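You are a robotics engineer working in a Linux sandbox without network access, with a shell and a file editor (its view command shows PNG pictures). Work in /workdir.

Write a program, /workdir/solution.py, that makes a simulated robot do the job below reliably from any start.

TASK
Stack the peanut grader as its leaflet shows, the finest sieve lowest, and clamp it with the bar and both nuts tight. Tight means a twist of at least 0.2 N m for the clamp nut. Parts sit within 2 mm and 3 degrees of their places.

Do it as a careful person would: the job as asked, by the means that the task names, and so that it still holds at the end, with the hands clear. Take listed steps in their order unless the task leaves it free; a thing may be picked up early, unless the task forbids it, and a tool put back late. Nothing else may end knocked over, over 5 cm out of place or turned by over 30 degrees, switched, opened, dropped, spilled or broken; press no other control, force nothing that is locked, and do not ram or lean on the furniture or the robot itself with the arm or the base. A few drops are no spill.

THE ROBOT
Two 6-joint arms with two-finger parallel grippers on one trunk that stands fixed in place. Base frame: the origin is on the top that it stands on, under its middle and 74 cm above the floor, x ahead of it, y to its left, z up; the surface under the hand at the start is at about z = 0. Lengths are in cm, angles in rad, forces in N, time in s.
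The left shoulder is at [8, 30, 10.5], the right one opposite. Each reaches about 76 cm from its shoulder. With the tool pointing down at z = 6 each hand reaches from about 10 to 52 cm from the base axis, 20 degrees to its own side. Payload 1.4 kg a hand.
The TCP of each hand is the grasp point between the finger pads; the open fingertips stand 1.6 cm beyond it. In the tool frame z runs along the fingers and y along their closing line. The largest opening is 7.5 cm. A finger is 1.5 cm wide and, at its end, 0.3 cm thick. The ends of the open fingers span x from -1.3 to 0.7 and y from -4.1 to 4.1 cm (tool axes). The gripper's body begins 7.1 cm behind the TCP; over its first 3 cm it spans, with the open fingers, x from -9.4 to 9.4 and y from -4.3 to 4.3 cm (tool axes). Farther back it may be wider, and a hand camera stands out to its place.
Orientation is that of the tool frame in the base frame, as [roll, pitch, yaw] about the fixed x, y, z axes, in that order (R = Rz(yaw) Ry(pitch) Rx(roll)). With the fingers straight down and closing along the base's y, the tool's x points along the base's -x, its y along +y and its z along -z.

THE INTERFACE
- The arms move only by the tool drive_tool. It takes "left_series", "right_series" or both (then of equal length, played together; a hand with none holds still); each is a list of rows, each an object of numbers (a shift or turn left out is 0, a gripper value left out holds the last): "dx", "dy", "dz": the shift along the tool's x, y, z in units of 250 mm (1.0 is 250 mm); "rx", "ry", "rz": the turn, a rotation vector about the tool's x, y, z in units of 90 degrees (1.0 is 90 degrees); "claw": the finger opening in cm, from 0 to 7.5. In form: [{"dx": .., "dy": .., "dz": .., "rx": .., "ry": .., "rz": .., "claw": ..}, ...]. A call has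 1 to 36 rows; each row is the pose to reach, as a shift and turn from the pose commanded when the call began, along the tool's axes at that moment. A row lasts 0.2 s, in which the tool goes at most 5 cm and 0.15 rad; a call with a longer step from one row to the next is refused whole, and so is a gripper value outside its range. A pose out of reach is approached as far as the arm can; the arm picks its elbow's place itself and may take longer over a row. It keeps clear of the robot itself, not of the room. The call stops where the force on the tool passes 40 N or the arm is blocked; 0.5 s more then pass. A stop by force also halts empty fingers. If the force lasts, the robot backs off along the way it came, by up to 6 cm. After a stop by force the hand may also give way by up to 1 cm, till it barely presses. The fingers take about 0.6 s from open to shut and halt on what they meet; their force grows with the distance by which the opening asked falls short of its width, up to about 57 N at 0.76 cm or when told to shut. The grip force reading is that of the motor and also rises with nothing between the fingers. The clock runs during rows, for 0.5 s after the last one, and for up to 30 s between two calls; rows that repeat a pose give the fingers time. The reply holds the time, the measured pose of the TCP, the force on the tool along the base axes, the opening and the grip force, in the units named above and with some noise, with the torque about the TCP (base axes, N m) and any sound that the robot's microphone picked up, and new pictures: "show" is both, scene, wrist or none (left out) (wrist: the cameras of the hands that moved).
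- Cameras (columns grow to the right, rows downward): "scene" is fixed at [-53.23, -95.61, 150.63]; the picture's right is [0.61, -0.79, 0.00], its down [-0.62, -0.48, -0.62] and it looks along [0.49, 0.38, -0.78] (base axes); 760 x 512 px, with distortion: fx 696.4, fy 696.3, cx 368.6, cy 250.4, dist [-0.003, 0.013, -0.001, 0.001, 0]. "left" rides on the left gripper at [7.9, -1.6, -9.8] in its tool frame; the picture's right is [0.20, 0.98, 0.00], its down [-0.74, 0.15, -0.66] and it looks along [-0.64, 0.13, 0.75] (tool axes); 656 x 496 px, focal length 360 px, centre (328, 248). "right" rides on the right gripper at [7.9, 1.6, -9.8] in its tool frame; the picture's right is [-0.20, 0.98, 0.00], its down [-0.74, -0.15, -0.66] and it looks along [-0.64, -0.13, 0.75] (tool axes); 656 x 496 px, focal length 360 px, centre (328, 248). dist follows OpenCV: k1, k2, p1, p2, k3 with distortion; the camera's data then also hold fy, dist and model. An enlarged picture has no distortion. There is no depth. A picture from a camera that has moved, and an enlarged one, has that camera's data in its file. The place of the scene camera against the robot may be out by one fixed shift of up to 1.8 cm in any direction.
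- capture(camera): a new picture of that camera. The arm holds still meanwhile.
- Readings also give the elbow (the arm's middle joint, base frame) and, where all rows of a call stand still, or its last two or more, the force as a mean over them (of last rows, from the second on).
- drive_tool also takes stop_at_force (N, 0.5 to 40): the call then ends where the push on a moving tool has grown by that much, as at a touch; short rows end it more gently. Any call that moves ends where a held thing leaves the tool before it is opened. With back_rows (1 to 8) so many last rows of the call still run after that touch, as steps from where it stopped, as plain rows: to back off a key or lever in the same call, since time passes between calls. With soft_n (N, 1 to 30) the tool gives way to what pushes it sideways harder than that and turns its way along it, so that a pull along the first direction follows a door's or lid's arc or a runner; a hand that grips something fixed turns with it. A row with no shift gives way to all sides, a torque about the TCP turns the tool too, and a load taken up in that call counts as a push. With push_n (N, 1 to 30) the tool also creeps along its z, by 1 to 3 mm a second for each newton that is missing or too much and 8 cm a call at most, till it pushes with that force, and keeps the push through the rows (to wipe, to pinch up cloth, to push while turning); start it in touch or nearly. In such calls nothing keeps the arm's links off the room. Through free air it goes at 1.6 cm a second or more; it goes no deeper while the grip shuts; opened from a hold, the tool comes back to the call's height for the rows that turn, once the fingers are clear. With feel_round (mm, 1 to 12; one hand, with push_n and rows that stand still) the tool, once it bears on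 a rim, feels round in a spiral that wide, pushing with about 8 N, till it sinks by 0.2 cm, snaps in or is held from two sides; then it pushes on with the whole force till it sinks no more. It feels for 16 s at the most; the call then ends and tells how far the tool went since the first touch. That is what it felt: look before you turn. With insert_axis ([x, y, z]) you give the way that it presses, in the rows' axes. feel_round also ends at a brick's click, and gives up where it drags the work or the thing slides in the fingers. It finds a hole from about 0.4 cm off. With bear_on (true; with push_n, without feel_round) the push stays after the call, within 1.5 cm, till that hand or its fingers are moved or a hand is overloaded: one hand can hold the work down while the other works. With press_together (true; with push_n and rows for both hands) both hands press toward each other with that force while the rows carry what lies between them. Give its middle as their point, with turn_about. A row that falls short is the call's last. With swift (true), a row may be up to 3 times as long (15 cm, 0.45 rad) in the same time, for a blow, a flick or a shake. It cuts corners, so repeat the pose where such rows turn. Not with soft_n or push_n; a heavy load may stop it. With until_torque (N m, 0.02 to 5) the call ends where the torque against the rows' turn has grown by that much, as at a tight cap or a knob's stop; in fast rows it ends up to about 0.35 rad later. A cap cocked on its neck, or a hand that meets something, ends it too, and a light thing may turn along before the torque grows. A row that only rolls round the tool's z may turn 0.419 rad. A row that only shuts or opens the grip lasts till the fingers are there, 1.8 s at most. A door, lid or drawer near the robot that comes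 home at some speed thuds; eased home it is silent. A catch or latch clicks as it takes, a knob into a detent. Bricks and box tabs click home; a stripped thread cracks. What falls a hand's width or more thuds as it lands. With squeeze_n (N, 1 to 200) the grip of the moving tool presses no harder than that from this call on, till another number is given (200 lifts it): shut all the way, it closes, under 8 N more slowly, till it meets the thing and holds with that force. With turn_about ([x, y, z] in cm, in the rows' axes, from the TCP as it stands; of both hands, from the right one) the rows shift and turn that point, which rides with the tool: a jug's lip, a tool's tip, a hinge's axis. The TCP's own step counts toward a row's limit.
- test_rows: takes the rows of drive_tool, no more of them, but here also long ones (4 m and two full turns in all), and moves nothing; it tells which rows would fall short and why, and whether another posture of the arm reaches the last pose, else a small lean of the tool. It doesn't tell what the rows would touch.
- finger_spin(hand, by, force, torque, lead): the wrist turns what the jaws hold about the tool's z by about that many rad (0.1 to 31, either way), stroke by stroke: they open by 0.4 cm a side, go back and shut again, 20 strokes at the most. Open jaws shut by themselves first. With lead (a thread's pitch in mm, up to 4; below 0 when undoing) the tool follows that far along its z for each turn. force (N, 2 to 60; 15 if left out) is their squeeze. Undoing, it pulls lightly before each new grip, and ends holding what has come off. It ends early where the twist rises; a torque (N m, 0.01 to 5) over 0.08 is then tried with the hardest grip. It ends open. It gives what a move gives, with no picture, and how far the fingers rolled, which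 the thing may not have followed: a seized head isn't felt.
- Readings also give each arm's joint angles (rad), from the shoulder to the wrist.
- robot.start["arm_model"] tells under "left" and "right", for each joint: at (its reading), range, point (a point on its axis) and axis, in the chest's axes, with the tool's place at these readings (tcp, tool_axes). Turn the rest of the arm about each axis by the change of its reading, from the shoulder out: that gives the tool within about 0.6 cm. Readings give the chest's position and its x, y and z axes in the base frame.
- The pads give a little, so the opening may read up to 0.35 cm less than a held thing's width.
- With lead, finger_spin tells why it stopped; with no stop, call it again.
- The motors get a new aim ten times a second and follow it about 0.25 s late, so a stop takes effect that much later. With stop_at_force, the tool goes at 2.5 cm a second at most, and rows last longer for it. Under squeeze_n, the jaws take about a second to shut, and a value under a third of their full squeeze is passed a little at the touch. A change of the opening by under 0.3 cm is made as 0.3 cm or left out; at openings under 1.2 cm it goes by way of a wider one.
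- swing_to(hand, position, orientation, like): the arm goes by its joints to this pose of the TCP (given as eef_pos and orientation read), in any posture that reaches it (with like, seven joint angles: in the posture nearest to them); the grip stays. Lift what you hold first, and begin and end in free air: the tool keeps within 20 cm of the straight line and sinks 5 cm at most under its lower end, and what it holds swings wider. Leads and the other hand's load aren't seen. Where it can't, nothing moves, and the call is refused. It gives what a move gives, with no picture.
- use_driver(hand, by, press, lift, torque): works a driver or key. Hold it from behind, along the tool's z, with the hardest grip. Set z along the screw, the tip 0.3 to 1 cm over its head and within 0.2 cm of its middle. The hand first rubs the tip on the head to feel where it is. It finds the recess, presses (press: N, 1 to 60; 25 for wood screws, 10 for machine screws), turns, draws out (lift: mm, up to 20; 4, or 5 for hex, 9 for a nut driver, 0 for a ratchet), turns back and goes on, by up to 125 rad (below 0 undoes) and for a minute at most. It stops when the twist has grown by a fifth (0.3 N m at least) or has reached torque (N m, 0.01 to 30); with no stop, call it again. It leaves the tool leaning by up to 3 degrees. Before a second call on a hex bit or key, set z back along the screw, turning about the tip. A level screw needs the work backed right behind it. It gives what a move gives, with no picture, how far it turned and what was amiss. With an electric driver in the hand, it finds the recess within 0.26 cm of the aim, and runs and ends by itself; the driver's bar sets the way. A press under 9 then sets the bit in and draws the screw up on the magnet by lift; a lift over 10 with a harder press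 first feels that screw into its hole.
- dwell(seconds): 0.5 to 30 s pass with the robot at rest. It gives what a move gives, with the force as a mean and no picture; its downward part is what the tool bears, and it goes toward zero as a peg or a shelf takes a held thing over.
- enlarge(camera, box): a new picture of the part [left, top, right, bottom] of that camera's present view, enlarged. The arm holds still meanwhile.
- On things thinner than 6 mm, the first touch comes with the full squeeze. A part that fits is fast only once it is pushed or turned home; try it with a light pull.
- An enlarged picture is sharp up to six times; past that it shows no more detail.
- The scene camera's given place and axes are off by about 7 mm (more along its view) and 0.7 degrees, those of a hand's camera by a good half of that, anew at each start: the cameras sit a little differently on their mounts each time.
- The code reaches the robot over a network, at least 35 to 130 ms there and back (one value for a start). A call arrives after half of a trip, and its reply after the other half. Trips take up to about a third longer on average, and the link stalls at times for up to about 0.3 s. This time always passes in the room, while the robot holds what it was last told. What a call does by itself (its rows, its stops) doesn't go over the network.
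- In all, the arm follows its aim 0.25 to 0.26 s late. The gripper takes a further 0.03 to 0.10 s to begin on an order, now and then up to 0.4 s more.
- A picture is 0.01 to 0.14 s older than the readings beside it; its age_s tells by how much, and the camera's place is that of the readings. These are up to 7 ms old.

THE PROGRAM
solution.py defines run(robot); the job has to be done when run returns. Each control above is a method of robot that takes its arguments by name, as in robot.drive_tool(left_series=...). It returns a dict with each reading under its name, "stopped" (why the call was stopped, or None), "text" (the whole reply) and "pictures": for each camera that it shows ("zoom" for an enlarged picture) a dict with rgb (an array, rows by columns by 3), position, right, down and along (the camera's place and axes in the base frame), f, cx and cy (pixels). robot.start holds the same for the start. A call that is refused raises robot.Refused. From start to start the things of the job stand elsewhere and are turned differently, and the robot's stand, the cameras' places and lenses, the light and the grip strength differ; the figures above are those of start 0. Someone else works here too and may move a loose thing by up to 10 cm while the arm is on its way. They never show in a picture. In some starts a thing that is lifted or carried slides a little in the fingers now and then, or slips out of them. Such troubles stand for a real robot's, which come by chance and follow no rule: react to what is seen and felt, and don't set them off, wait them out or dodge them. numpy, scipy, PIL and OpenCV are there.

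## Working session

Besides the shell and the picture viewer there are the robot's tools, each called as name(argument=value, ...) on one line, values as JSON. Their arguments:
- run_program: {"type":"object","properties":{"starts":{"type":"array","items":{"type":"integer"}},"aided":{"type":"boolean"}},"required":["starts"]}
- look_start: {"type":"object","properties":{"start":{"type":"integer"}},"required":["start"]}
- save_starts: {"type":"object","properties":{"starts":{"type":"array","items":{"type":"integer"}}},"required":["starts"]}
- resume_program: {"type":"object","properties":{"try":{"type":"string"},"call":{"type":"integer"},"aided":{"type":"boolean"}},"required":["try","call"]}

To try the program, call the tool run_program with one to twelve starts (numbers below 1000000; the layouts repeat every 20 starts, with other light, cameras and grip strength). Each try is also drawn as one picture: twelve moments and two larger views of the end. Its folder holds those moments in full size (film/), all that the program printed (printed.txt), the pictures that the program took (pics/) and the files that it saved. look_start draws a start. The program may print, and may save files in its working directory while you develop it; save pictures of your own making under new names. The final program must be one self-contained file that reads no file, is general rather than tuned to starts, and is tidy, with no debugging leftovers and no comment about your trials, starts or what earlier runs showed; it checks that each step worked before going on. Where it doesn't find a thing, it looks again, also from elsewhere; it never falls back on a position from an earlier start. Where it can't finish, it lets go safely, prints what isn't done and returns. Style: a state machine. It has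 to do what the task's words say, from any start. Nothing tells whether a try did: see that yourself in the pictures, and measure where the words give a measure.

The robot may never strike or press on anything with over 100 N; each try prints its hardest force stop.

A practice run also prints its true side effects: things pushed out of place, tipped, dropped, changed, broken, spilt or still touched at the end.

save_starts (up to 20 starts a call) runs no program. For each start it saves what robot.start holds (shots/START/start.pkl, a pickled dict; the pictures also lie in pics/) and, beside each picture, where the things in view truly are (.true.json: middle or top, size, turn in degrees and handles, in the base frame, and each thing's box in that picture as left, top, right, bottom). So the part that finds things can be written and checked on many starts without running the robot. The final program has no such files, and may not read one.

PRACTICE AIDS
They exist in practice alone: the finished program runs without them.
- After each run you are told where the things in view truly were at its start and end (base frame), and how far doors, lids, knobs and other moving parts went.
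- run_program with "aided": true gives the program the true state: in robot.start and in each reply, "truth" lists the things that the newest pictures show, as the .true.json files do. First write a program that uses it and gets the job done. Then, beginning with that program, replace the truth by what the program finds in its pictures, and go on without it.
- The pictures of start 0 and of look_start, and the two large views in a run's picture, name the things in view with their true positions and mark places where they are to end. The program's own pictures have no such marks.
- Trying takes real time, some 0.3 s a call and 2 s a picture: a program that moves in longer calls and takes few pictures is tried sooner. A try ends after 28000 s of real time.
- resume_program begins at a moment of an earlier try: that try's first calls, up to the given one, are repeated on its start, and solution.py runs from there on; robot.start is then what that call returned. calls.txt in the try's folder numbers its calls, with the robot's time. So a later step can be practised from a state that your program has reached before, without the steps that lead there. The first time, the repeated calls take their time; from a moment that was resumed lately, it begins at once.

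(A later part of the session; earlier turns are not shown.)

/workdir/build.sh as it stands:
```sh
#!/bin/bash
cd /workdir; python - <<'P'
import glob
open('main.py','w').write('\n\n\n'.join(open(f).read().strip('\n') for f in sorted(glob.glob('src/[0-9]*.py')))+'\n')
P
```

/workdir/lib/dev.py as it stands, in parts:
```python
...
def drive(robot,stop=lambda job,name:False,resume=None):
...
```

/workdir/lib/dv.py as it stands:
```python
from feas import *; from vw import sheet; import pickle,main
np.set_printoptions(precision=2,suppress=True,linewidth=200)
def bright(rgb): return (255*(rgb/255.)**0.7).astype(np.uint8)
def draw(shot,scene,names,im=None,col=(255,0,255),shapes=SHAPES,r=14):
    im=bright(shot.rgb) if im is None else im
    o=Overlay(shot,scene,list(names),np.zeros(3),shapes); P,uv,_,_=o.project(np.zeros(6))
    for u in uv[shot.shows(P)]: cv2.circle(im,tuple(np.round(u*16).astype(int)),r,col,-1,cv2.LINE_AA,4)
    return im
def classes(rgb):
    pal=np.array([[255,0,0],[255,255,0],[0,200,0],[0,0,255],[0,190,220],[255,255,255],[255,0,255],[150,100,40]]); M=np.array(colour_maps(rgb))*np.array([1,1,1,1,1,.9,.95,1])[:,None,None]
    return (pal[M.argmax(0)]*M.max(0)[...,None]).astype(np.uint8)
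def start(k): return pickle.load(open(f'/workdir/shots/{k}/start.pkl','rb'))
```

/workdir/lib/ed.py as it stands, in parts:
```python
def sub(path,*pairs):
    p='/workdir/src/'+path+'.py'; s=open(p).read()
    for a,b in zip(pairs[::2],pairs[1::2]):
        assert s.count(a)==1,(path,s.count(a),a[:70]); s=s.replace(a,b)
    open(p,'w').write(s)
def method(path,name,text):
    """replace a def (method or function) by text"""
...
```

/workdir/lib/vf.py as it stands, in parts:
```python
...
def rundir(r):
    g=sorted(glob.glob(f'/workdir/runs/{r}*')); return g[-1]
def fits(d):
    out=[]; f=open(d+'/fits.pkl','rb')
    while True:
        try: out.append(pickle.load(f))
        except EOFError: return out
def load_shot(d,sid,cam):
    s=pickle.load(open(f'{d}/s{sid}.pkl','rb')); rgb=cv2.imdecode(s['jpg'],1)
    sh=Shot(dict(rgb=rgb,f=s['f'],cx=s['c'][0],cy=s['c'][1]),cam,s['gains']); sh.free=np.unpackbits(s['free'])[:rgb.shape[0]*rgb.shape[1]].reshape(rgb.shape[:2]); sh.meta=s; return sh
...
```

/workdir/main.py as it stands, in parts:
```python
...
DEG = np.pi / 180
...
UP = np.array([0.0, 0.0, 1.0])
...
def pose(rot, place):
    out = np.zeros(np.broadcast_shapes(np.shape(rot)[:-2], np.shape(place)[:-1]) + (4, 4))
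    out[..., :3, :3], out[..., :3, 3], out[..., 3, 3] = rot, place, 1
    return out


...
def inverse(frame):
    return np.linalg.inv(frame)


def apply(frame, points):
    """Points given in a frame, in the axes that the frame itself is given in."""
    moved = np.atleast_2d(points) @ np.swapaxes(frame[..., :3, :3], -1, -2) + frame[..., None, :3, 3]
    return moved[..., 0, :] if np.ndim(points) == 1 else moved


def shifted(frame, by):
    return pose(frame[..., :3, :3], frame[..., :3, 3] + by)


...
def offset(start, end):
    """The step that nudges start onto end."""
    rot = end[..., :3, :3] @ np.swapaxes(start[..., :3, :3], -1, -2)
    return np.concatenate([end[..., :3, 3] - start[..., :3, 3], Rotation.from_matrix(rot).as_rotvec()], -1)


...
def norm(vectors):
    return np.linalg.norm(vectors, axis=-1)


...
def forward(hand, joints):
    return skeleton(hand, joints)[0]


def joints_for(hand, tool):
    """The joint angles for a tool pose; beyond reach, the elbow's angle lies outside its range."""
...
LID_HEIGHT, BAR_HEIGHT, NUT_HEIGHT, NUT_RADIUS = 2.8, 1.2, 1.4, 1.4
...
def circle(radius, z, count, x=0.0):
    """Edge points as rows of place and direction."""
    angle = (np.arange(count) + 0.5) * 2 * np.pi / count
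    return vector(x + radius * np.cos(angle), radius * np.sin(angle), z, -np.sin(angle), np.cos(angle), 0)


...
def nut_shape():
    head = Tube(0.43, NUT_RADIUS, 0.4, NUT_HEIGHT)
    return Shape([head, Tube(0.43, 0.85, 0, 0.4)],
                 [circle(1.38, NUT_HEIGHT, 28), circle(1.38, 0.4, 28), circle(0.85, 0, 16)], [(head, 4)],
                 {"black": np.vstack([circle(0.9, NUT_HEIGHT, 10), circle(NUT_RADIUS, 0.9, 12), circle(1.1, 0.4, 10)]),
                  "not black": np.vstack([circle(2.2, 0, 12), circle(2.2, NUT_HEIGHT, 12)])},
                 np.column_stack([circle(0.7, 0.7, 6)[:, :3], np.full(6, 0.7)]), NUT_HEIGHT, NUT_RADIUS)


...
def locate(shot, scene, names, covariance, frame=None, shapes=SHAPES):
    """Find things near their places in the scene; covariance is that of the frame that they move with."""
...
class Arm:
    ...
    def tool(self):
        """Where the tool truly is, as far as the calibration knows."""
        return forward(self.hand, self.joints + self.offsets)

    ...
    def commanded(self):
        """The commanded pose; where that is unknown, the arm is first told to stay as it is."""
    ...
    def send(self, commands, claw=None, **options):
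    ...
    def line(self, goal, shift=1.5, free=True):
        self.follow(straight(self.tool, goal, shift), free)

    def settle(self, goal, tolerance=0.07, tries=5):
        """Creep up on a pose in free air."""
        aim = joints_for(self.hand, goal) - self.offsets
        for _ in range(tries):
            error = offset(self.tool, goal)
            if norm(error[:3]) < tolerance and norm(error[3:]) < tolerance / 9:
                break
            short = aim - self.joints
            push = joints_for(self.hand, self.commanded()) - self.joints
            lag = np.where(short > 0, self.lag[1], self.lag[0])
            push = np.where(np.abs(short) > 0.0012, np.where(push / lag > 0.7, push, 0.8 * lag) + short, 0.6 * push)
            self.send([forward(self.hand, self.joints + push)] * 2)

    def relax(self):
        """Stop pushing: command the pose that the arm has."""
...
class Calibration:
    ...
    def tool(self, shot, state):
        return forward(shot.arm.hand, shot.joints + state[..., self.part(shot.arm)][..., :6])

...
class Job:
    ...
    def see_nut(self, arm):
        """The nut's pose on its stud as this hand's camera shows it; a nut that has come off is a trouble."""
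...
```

run_program(starts=[19,4], aided=true)

```text
start 19: the program ran to its end; ended at 134 s after 92 calls; force stops 0; side effects: none; picture: runs/027_start19/film.png
truly, at the start (base frame, cm): grader stand middle [36.8, -0.4, 11.4], turned -90.0 degrees; catch pan middle [21.8, -20.7, 2.9], turned -26.0 degrees; blue sieve middle [45.3, 33.6, 2.9], turned 139.0 degrees; green sieve middle [49.8, -31.0, 2.9], turned 33.0 degrees; yellow sieve middle [28.3, 16.6, 2.9], turned -90.0 degrees; red sieve middle [24.0, 31.9, 2.9], turned 12.0 degrees; grader lid middle [26.6, -36.5, 2.6], turned -77.0 degrees; clamp bar middle [21.1, 1.0, 1.8], turned 115.0 degrees; clamp nut middle [42.3, 20.0, 1.9], turned 81.0 degrees; clamp nut middle [50.2, -2.9, 1.9], turned 101.0 degrees; peanut grader board middle [36.8, -0.4, 0.6], turned -90.0 degrees; peanut grader leaflet middle [64.4, 0.1, 13.3], turned -90.0 degrees
truly, at the end (base frame, cm): grader stand middle [36.8, -0.4, 11.4], turned -90.0 degrees; catch pan middle [21.8, -20.7, 2.9], turned -26.0 degrees; blue sieve middle [45.3, 33.6, 2.9], turned 139.0 degrees; green sieve middle [49.8, -31.0, 2.9], turned 33.0 degrees; yellow sieve middle [28.3, 16.6, 2.9], turned -90.0 degrees; red sieve middle [24.0, 31.9, 2.9], turned 12.0 degrees; grader lid middle [26.6, -36.5, 2.6], turned -77.0 degrees; clamp bar middle [21.1, 1.0, 1.8], turned 115.0 degrees; clamp nut middle [42.3, 20.0, 1.9], turned 81.0 degrees; clamp nut middle [50.2, -2.9, 1.9], turned 101.0 degrees; peanut grader board middle [36.8, -0.4, 0.6], turned -90.0 degrees; peanut grader leaflet middle [64.4, 0.1, 13.3], turned -90.0 degrees; lid finial middle [44.0, 1.7, 64.7], turned -90.0 degrees; window lid middle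 [59.0, 11.2, 66.1], turned -90.0 degrees
a xy rms [0.13 0.11 0.11 0.09 0.05 0.07 0.08 0.12] z rms [0.19 0.16 0.09 0.13 0.06 0.05 0.03 0.07]
b xy rms [0.13 0.1  0.1  0.09 0.07 0.06 0.06 0.1 ] z rms [0.13 0.19 0.17 0.07 0.13 0.1  0.06 0.13]

start 4: the program ran to its end; ended at 141 s after 92 calls; force stops 0; side effects: none; picture: runs/027_start4/film.png
truly, at the start (base frame, cm): grader stand middle [37.0, 0.0, 11.4], turned -90.0 degrees; catch pan middle [20.8, -17.5, 2.9], turned 94.0 degrees; blue sieve middle [51.4, 30.0, 2.9], turned -151.0 degrees; green sieve middle [49.5, -29.6, 2.9], turned -153.0 degrees; yellow sieve middle [21.8, 16.5, 2.9], turned 165.0 degrees; red sieve middle [36.0, 28.2, 2.9], turned -167.0 degrees; grader lid middle [26.7, -35.6, 2.6], turned 82.0 degrees; clamp bar middle [19.8, -4.2, 1.8], turned -43.0 degrees; clamp nut middle [21.9, 30.2, 1.9], turned 135.0 degrees; clamp nut middle [46.2, -16.4, 1.9], turned 38.0 degrees; peanut grader board middle [37.0, 0.0, 0.6], turned -90.0 degrees; peanut grader leaflet middle [64.2, 0.0, 13.3], turned -90.0 degrees
truly, at the end (base frame, cm): grader stand middle [37.0, 0.0, 11.4], turned -90.0 degrees; catch pan middle [20.8, -17.5, 2.9], turned 94.0 degrees; blue sieve middle [51.4, 30.0, 2.9], turned -151.0 degrees; green sieve middle [49.5, -29.6, 2.9], turned -153.0 degrees; yellow sieve middle [21.8, 16.5, 2.9], turned 165.0 degrees; red sieve middle [36.0, 28.2, 2.9], turned -167.0 degrees; grader lid middle [26.7, -35.6, 2.6], turned 82.0 degrees; clamp bar middle [19.8, -4.2, 1.8], turned -43.0 degrees; clamp nut middle [21.9, 30.2, 1.9], turned 135.0 degrees; clamp nut middle [46.2, -16.4, 1.9], turned 38.0 degrees; peanut grader board middle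 [37.0, 0.0, 0.6], turned -90.0 degrees; peanut grader leaflet middle [64.2, 0.0, 13.3], turned -90.0 degrees
a xy rms [0.13 0.08 0.09 0.08 0.07 0.08 0.07 0.07] z rms [0.11 0.06 0.1  0.06 0.14 0.13 0.19 0.06]
b xy rms [0.1  0.06 0.08 0.09 0.08 0.05 0.06 0.12] z rms [0.25 0.2  0.12 0.07 0.07 0.05 0.05 0.07]
```

```bash
cd /workdir; cut -c1-150 runs/027_start19/log.txt | head -48
```

```text
a
      1.1  -3.4 -10.4   6.0   1.0  -1.0 ->   1.0  -3.1  -5.9   5.9   0.8  -1.4 |   0.2 -17.9 -22.6  22.4   6.2   4.4 | [-0.1   0.05  0.23]
      1.0  -3.1  -5.9   5.9   0.8  -1.4 ->  -0.1  -2.3   0.7  -1.6   0.7   0.2 |   0.0 -20.7 -24.0  28.2   3.6 -14.5 | [0.   0.02 0.06]
     -0.1  -2.3   0.7  -1.6   0.7   0.2 ->   2.6  -2.6   1.3  -0.0   1.9   0.6 |  -0.6 -22.1 -10.5 -16.9   2.1  -7.8 | [-0.07 -0.02  0.04]
      2.6  -2.6   1.3  -0.0   1.9   0.6 ->  -0.2  -1.6   1.2  -0.8   2.1   0.7 |   6.8 -24.9  13.1  -9.2  18.8  -4.5 | [0.   0.05 0.02]
     -0.2  -1.6   1.2  -0.8   2.1   0.7 ->   0.7   0.6  -0.7   0.1  -0.0  -0.7 |   2.4 -25.6  14.3  -6.0  21.2  -2.6 | [ 0.   -0.02  0.  ]
      0.7   0.6  -0.7   0.1  -0.0  -0.7 ->   2.5   3.9  -2.2  -1.2   0.9  -0.6 |   2.0 -14.0   7.4  -3.1  11.4  -2.4 | [ 0.06 -0.11 -0.04]
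  descent [-0.04 -0.09  0.12]
b
      1.5   2.1  -6.2   1.4   1.5   1.7 ->   0.5  -8.5  -2.4   0.8  -0.8   0.2 |  -2.7  19.8 -17.9 -10.7 -10.5  -8.9 | [-0.11  0.03  0.32]
      0.5  -8.5  -2.4   0.8  -0.8   0.2 ->   0.6  -8.3   0.5  -1.3  -1.2   0.6 |  -2.2 -18.6 -15.7  -6.7  -7.7  -6.2 | [-0.1   0.01  0.24]
      0.6  -8.3   0.5  -1.3  -1.2   0.6 ->   0.8  -1.0  -0.7  -0.9  -2.5  -0.5 |  -1.3 -24.1  -7.7  -5.3  -4.9  -3.5 | [-0.02 -0.07  0.05]
      0.8  -1.0  -0.7  -0.9  -2.5  -0.5 ->  -0.9  -0.2  -2.1   0.7  -0.6   0.1 |  -0.6 -10.1  -5.4  -3.0 -15.0  -2.8 | [0.01 0.01 0.06]
     -0.9  -0.2  -2.1   0.7  -0.6   0.1 ->  -0.8  -1.4  -0.4  -0.3  -1.5  -1.7 |  -1.4  -5.6 -15.0  -0.8  -7.9  -1.3 | [-0.01  0.01  0.05]
     -0.8  -1.4  -0.4  -0.3  -1.5  -1.7 ->  -1.4  -1.9   0.1  -0.5  -1.8  -2.3 |  -0.8  -4.1  -8.0  -1.1  -5.3  -1.8 | [-0.01  0.03  0.05]
  descent [0.08 0.06 0.07]
a
      4.3   3.9  -5.3   0.4  -2.6   1.1 ->  -2.6   2.1  -2.6  -0.8  -1.3  -2.3 |  13.1  21.4 -16.2 -10.9 -17.8  11.0 | [0.09 0.04 0.01]
     -2.6   2.1  -2.6  -0.8  -1.3  -2.3 ->   3.5  -2.0  -1.6  -0.4   0.3   3.3 |  -6.8  21.6 -16.1  -7.2 -17.9 -15.5 | [-0.03 -0.11  0.11]
      3.5  -2.0  -1.6  -0.4   0.3   3.3 ->  -2.1  -2.0  11.9  -2.9  -1.7  -0.9 |   8.7 -16.4 -16.8  -4.1  -9.8  17.6 | [-0.06  0.08 -0.27]
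     -2.1  -2.0  11.9  -2.9  -1.7  -0.9 ->   2.6   0.8  -0.0   2.1  -0.1   1.3 |  -6.3 -18.3  19.2 -17.5 -16.9   8.0 | [-0.05 -0.07 -0.04]
      2.6   0.8  -0.0   2.1  -0.1   1.3 ->  -2.2  -0.1   1.1  -0.6  -1.1  -1.3 |   7.9  -9.3   4.3  16.9  -9.2  15.6 | [ 0.02  0.06 -0.03]
     -2.2  -0.1   1.1  -0.6  -1.1  -1.3 ->   3.2   1.0  -1.0   0.9  -0.7   2.6 |  -6.4  -6.1   3.2   8.5  -6.1 -14.5 | [-0.02 -0.12 -0.01]
  descent [-0.05  0.08 -0.05]
b
     -0.0  -2.3  -3.9   6.8   2.1   2.3 ->  -0.5  -1.0  -0.5   2.7  -1.9  -1.2 |  -3.2 -21.9 -15.0  18.5  14.0  13.0 | [-0.07  0.02  0.02]
     -0.5  -1.0  -0.5   2.7  -1.9  -1.2 ->  -1.0  -0.0  -2.7   4.4  -1.2   0.3 |  -2.2 -12.4  -7.0  16.3   6.0   5.7 | [-0.06  0.04  0.04]
     -1.0  -0.0  -2.7   4.4  -1.2   0.3 ->  -0.3  -0.4   0.8  -1.5   0.4   1.3 |  -1.6  -6.8 -14.1  21.1   4.0   4.3 | [0.03 0.   0.  ]
     -0.3  -0.4   0.8  -1.5   0.4   1.3 ->  -1.5  -0.9   1.5  -2.8  -0.7   1.6 |  -0.6  -4.3  -6.4   9.1   3.4   3.2 | [0.05 0.01 0.  ]
     -1.5  -0.9   1.5  -2.8  -0.7   1.6 ->  -0.3   0.7  -0.4  -0.2   0.2   2.7 |  -1.0  -2.9  -3.4 -12.4   1.3   2.1 | [ 0.03 -0.01 -0.01]
     -0.3   0.7  -0.4  -0.2   0.2   2.7 ->  -1.2   0.3   0.2  -1.2  -0.7   0.8 |   0.1  -0.8  -3.2  -5.9   1.3  13.3 | [ 0.04  0.01 -0.01]
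  descent [0.04 0.04 0.06]
a
     -2.8  -6.9   4.8  -9.5   3.3   1.7 ->   1.3  -6.1   5.4  -0.8   0.3  -0.2 |  -9.1 -22.2  16.6 -33.9  17.6  14.7 | [-0.14 -0.03  0.04]
      1.3  -6.1   5.4  -0.8   0.3  -0.2 ->  -4.3  -2.0  -2.1  -3.5   1.4   0.7 |   6.5 -27.5  22.7 -15.1   8.8   7.7 | [0.1  0.15 0.15]
     -4.3  -2.0  -2.1  -3.5   1.4   0.7 ->   0.8   2.7  -3.6  -0.2  -0.3  -0.0 | -10.6 -25.3 -17.1 -21.3  15.7   5.1 | [ 0.08 -0.04  0.03]
      0.8   2.7  -3.6  -0.2  -0.3  -0.0 ->   1.8   1.3  -0.5   0.0   2.4   1.0 |  -3.3  13.0 -22.2 -10.8   8.4   2.7 | [ 0.02 -0.03 -0.03]
      1.8   1.3  -0.5   0.0   2.4   1.0 ->  -4.8   0.3   1.6  -0.9  -1.3  -0.4 |   7.0  12.9 -11.4  -6.4  16.6   2.2 | [ 0.04  0.13 -0.04]
     -4.8   0.3   1.6  -0.9  -1.3  -0.4 ->   1.9   0.4   1.1  -1.3   3.2   1.3 | -11.1   7.1   9.1  -4.4 -18.9   0.5 | [ 0.02 -0.02 -0.04]
  descent [-0.12  0.09 -0.07]
b
     -2.5  -5.8   9.1  -4.8   1.9  -4.2 ->   2.8  -2.6   3.4  -0.6   1.5  -3.7 |  -7.4 -29.0  25.0 -27.8  11.9 -16.4 | [-0.06 -0.05 -0.02]
      2.8  -2.6   3.4  -0.6   1.5  -3.7 ->  -0.4   2.1  -3.8  -1.3   2.0   0.5 |   5.6 -27.7  21.7 -14.2   6.9 -18.5 | [0.11 0.04 0.05]
     -0.4   2.1  -3.8  -1.3   2.0   0.5 ->   2.2   3.3  -7.3   0.9   2.3   1.1 |   1.4  11.6 -14.6  -8.9   4.4  -8.5 | [ 0.1  -0.04  0.1 ]
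      2.2   3.3  -7.3   0.9   2.3   1.1 ->  -1.6  -3.4  10.3  -2.9   1.8   2.7 |   5.5  15.1 -23.2  -4.1  14.7  -4.8 | [-0.08  0.08 -0.18]
     -1.6  -3.4  10.3  -2.9   1.8   2.7 ->   1.9  -1.0   7.7  -0.6   2.3   0.7 |   1.0 -17.8  17.0 -17.5   8.6  11.8 | [-0.08 -0.02 -0.2 ]
      1.9  -1.0   7.7  -0.6   2.3   0.7 ->  -1.7  -1.5   4.2  -2.8   1.9   1.8 |   2.8  -9.2  19.9  -9.1  14.8   5.9 | [ 0.01  0.08 -0.06]
  descent [-0.05 -0.08  0.01]
```

```bash
cd /workdir; grep -E "second nut ev|sight" runs/023*/log.txt | sed -n 1,34p | cut -c1-150
```

```text
        fit 24 s13 second nut ev 1.71 m 0.90 seen 1.00 step [-0.13 -0.06  0.  ] [ 0.02 -0.06  0.  ]
        fit 25 s14 second nut ev 1.75 m 0.88 seen 1.00 step [-0.38 -0.05 -0.19] [-1.18  0.49 -0.  ]
        fit 26 s14 second nut ev 1.74 m 0.92 seen 1.00 step [-0.02 -0.04  0.03] [-0.6   0.78  0.  ]
        fit 27 s15 second nut ev 1.74 m 0.87 seen 1.00 step [ 0.02 -0.03  0.02] [-0.42  0.64 -0.  ]
        fit 28 s16 second nut ev 1.12 m 0.90 seen 0.53 step [-0.02 -0.12 -0.14] [ 0.72 -0.31 -0.05]
        fit 29 s17 second nut ev 0.92 m 0.94 seen 0.53 step [ 0.02 -0.05  0.02] [-0.02  0.12 -0.01]
    sight [181] [ 0.07  0.04 -3.06] [ 0.11 -0.16  1.5 ] load [ 0.77 -0.03  1.96] F [-7.2, -3.3, -7.4] TRUE [ 6.9  -0.1  22.15] tilt 0
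        fit 31 s18 second nut ev 0.91 m 0.97 seen 0.53 step [ 0.03 -0.02  0.  ] [ 0.03  0.1  -0.  ]
    sight [182] [ 0.07  0.03 -3.06] [ 0.08 -0.18  1.53] load [ 0.78 -0.03  1.95] F [-6.6, -3.4, -5.7] TRUE [ 6.9  -0.1  22.15] tilt 0
        fit 33 s19 second nut ev 1.00 m 0.87 seen 0.53 step [ 0.04  0.06 -0.02] [-0.83  0.28 -0.  ]
    sight [188] [ 0.01 -0.02 -1.13] [ 1.01 -0.6  -0.1 ] load [ 0.74 -0.03  1.98] F [6.8, 3.9, 4.9] TRUE [ 6.8   0.   20.25] tilt 0
        fit 35 s20 second nut ev 0.95 m 0.93 seen 0.53 step [ 0.03 -0.02  0.  ] [ 0.41 -0.17 -0.01]
    sight [194] [-0.18  0.19 -1.44] [-0.42  0.43  0.32] load [ 0.74 -0.03  1.97] F [2.3, 0.6, 0.7] TRUE [ 7.1   0.1  20.55] tilt 0
        fit 37 s21 second nut ev 0.97 m 0.90 seen 0.53 step [ 0.03 -0.   -0.  ] [ 0.01 -0.03 -0.01]
    sight [200] [ 0.07 -0.04 -1.29] [ 0.09 -0.28 -0.01] load [ 0.74 -0.03  1.97] F [-1.3, 0.4, -4.0] TRUE [ 6.8  -0.1  20.45] tilt 0
        fit 39 s22 second nut ev 1.07 m 0.93 seen 0.52 step [ 0.03 -0.01  0.01] [-0.74  0.41 -0.01]
    sight [203] [-0.1  -0.12 -0.98] [ 0.03 -0.52 12.12] load [ 0.75 -0.03  1.95] F [6.1, 3.0, 6.3] TRUE [ 6.9   0.   20.15] tilt 0
        fit 41 s23 second nut ev 1.13 m 0.71 seen 0.54 step [ 0.05  0.1  -0.11] [ 2.92 -1.97 -0.03]
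    sight [205] [-0.06 -0.22 -1.39] [-2.94  1.   11.98] load [ 0.64 -0.01  2.15] F [-6.0, -3.3, -6.5] TRUE [ 7.   -0.1  20.75] tilt 0
        fit 43 s24 second nut ev 1.07 m 0.75 seen 0.54 step [ 0.04  0.1  -0.06] [ 0.85 -0.44 -0.02]
    sight [211] [ 0.15 -0.06 -1.47] [-0.76  0.32  0.17] load [ 0.56 -0.02  2.27] F [-3.1, 0.0, -1.2] TRUE [ 7.1  -0.16 20.75] tilt 3
        fit 45 s25 second nut ev 1.09 m 0.83 seen 0.52 step [ 0.05  0.06 -0.03] [-0.07 -0.3  -0.06]
    sight [217] [-0.2  -0.15 -1.  ] [ 0.07 -0.11  0.08] load [ 0.52 -0.04  2.34] F [7.8, 2.7, 6.6] TRUE [ 7.1   0.05 20.35] tilt 4
        fit 47 s26 second nut ev 1.12 m 0.83 seen 0.53 step [ 0.06  0.07 -0.02] [-0.58 -0.34 -0.1 ]
    sight [223] [-0.04 -0.04 -1.11] [ 0.7  -0.26  0.02] load [ 0.47 -0.06  2.39] F [1.7, 0.5, -2.8] TRUE [ 7.2  -0.05 20.55] tilt 4
        fit 49 s27 second nut ev 1.08 m 0.82 seen 0.52 step [ 0.05  0.05 -0.03] [ 0.01 -0.55 -0.1 ]
    sight [229] [ 0.14 -0.02 -1.52] [ 0.22  0.21 -0.11] load [ 0.43 -0.05  2.44] F [-5.3, -2.6, -6.8] TRUE [ 7.3  -0.26 20.95] tilt 3
        fit 51 s28 second nut ev 1.09 m 0.88 seen 0.52 step [ 0.04  0.01 -0.03] [ 0.41 -0.6  -0.12]
    sight [235] [ 0.03 -0.09 -1.4 ] [-0.46  0.16 -0.31] load [ 0.41 -0.05  2.47] F [1.5, 0.9, 0.5] TRUE [ 7.3  -0.16 20.85] tilt 3
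        fit 53 s29 second nut ev 1.07 m 0.84 seen 0.52 step [ 0.01 -0.03  0.  ] [ 0.13 -0.53 -0.1 ]
    sight [238] [-0.15 -0.18 -0.81] [-1.42 -0.01 12.2 ] load [ 0.42 -0.04  2.46] F [7.3, 2.1, 8.1] TRUE [ 7.2  -0.16 20.25] tilt 3
        fit 56 s30 second nut ev 1.81 m 0.82 seen 1.00 step [ 0.11 -0.21  0.24] [-0.25  0.36 -0.  ]
        fit 58 s31 second nut ev 1.43 m 0.88 seen 1.00 step [ 0.02 -0.09  0.31] [-0.68  0.16  0.  ]
        fit 60 s32 second nut ev 1.13 m 0.86 seen 1.00 step [-0.   -0.11  0.03] [-0.37 -0.02  0.  ]
```

```bash
cd /workdir; python lib/vf.py 023 -c 31 39 41 45 49 51; cp view/a.png view/b.png; python lib/vf.py 023 -c -r 31 39 41 45 49 51; python -c "
import cv2,numpy as np
a=cv2.imread('view/a.png');b=cv2.imread('view/b.png');cv2.imwrite('view/a.png',np.vstack([a[:500],b[:500],a[500:],b[500:]])[::1])"
```

```text
(no output)
```

View /workdir/view/a.png

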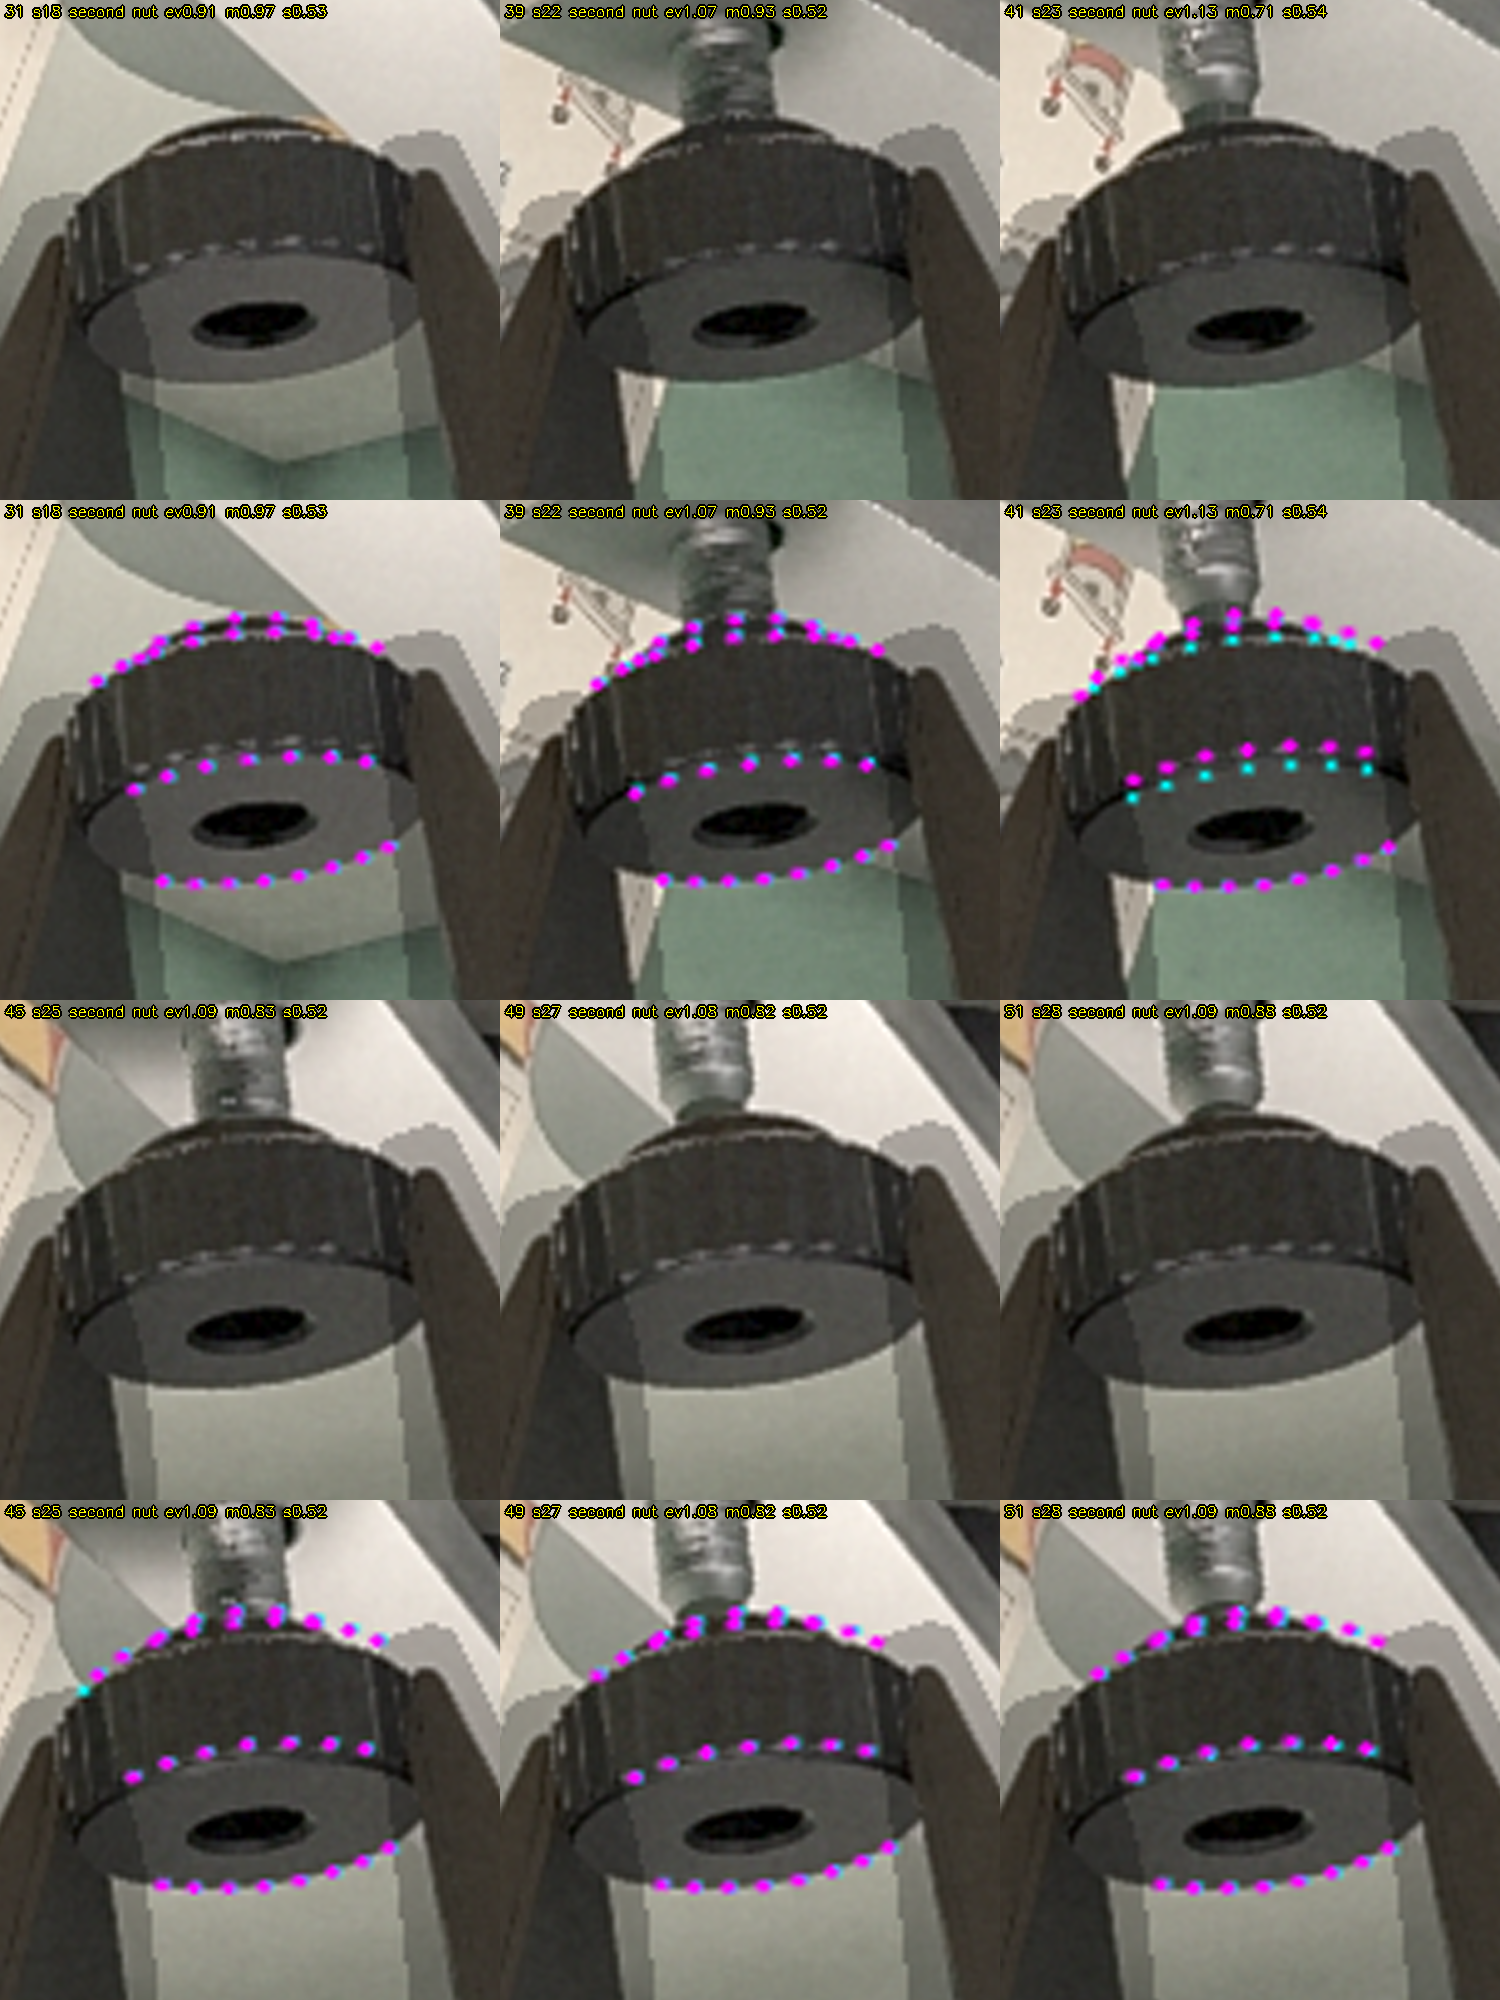

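```bash
cd /workdir; cat lib/ed.py; cat > /tmp/e.py <<'E'
from ed import *
sub('20_shapes','[circle(1.38, NUT_HEIGHT, 28), circle(1.38, 0.4, 28), circle(0.85, 0, 16)], [(head, 4)],',
 '[circle(1.38, NUT_HEIGHT, 28), circle(1.38, 0.4, 28), circle(0.85, 0, 16), circle(0.42, NUT_HEIGHT - 0.03, 10)],\n                 [(head, 4)],')
method('60_arm','settle','''    def settle(self, goal, tolerance=0.07, tries=5):
        """Creep up on a pose in free air. A twitch of the last joint makes the arm take even the smallest step."""
        aim = joints_for(self.hand, goal) - self.offsets
        for _ in range(tries):
            error = offset(self.tool, goal)
            if norm(error[:3] * [1, 1, 0.5]) < tolerance and norm(error[3:]) < 0.003 + tolerance / 10:
                break
            short = aim - self.joints
            push = joints_for(self.hand, self.commanded()) - self.joints
            lag = np.where(short > 0, self.lag[1], self.lag[0])
            push = np.where(np.abs(short) > 0.0017, np.where(push / lag > 0.7, push, 0.7 * lag) + 0.75 * short, 0.6 * push)
            twitch = np.copysign(0.022, push) * (np.arange(6) == 5)
            self.send(forward(self.hand, self.joints + np.array([push, push - twitch, push])))
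''')
E
PYTHONPATH=lib python /tmp/e.py; ./build.sh
cat > /tmp/a.py <<'E'
import sys; sys.path.insert(0,'/workdir/lib')
from vf import *
import main as m
np.set_printoptions(precision=2,suppress=True,linewidth=200)
d=rundir('023'); F=fits(d)
for i in (28,31,33,39,41,45,49):
    sid,cam,scene,names,cov,frame,shapes,fit=F[i]; sh=load_shot(d,sid,cam); ex=sh.meta['extra']; tool=cam@inverse(ex['mount'])
    ref=F[31]; r=inverse(ref[1]@inverse(load_shot(d,ref[0],ref[1]).meta['extra']['mount']))@ref[2][names[0]]
    fr=tool@r; grip=pose(fr[:3,:3],apply(tool,np.array([0,0,.8])))
    out=[]
    for k in (1,1,1,3,3,3):
        axes=np.kron(np.eye(2),tool[:3,:3]); slack=np.array([.15,.02,.15,.4*DEG,1.8*DEG,.4*DEG])*k+[0,.02,0,.4*DEG,0,.4*DEG]
        f=locate(sh,scene|{names[0]:fr},names,axes@np.diag(slack**2)@axes.T,grip); L=inverse(tool)@f.frame@inverse(grip)@fr
        out.append(f'{L[0,3]:.2f},{L[2,3]:.2f} m{f.matched:.2f} e{f.evidence:.2f}')
    print(i,' | '.join(out))
E
python /tmp/a.py; grep -h -B2 "sight" runs/018*/log.txt | grep -v -E "stand|posts|sight|--" | awk '{print $4,$8}' | tr '\n' ';'
```

```text
def sub(path,*pairs):
    p='/workdir/src/'+path+'.py'; s=open(p).read()
    for a,b in zip(pairs[::2],pairs[1::2]):
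        assert s.count(a)==1,(path,s.count(a),a[:70]); s=s.replace(a,b)
    open(p,'w').write(s)
def method(path,name,text):
    """replace a def (method or function) by text"""
    import re
    p='/workdir/src/'+path+'.py'; s=open(p).read()
    m=re.search(r'^( *)def '+name+r'\(',s,re.M); assert m,name
    ind=len(m.group(1)); lines=s[m.start():].split('\n'); n=1
    while n<len(lines) and (not lines[n].strip() or len(lines[n])-len(lines[n].lstrip())>ind): n+=1
    while not lines[n-1].strip(): n-=1
    open(p,'w').write(s[:m.start()]+text.strip('\n')+'\n'+'\n'.join(lines[n:]))
28 0.78,1.95 m0.83 e1.17 | 0.78,1.95 m0.83 e1.17 | 0.78,1.95 m0.83 e1.17 | 0.78,1.96 m0.83 e1.17 | 0.78,1.96 m0.83 e1.17 | 0.78,1.96 m0.83 e1.16
31 0.77,1.95 m0.93 e1.01 | 0.77,1.95 m0.93 e1.01 | 0.78,1.95 m0.93 e1.01 | 0.75,1.98 m0.93 e0.97 | 0.75,1.99 m0.93 e0.97 | 0.76,1.98 m0.93 e0.98
33 0.73,2.00 m0.89 e1.09 | 0.73,2.00 m0.85 e1.09 | 0.73,2.00 m0.85 e1.09 | 0.69,2.06 m0.89 e1.08 | 0.69,2.06 m0.89 e1.08 | 0.69,2.06 m0.89 e1.08
39 0.75,1.95 m0.95 e1.16 | 0.75,1.95 m0.95 e1.16 | 0.75,1.95 m0.95 e1.16 | 0.72,2.00 m0.90 e1.17 | 0.72,2.00 m0.90 e1.17 | 0.72,2.00 m0.90 e1.17
41 0.73,1.97 m0.90 e1.18 | 0.73,1.97 m0.90 e1.18 | 0.73,1.97 m0.90 e1.18 | 0.71,2.01 m0.88 e1.17 | 0.72,2.00 m0.88 e1.17 | 0.72,2.00 m0.88 e1.17
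45 0.74,1.96 m0.94 e1.17 | 0.74,1.96 m0.94 e1.17 | 0.74,1.96 m0.94 e1.17 | 0.72,1.99 m0.93 e1.17 | 0.71,2.00 m0.96 e1.17 | 0.71,2.00 m0.96 e1.17
49 0.73,1.98 m0.97 e1.17 | 0.73,1.98 m0.97 e1.17 | 0.73,1.98 m0.97 e1.17 | 0.66,2.08 m0.98 e1.18 | 0.68,2.06 m0.97 e1.17 | 0.67,2.06 m0.97 e1.18
pan 0.92;pan 0.86;pan 0.84;pan 0.84;pan 0.78;blue 0.92;blue 0.91;blue 0.92;blue 0.91;blue 0.92;blue 0.90;green 0.92;green 0.87;green 0.80;green 0.76;green 0.83;yellow 0.87;yellow 0.80;yellow 0.85;yellow 0.77;red 0.91;red 0.85;red 0.86;red 0.88;red 0.86;red 0.86;red 0.84;lid 0.82;lid 0.87;lid 0.86;lid 0.83;bar 0.98;bar 0.96;bar 0.97;bar 0.98;
```

```bash
cd /workdir; cat >> lib/dev.py <<'E'
def quick_nuts():
    tn=Job.turn_nut
    def turn_nut(s):
        if s.spin.count<2: return tn(s)
        arm=s.spin.stroke.arm; s.see_nut(arm); s.tight.append(s.name); arm.line(shifted(arm.tool,2.5*UP)); return s.choose
    Job.turn_nut=turn_nut
E
cat > solution.py <<'E'
import sys; sys.path.insert(0,'/workdir/lib')
from dev import *
def run(robot): quick_nuts(); drive(robot,lambda job,name: time.time()-T0>2400)
E
```

```text
(no output)
```

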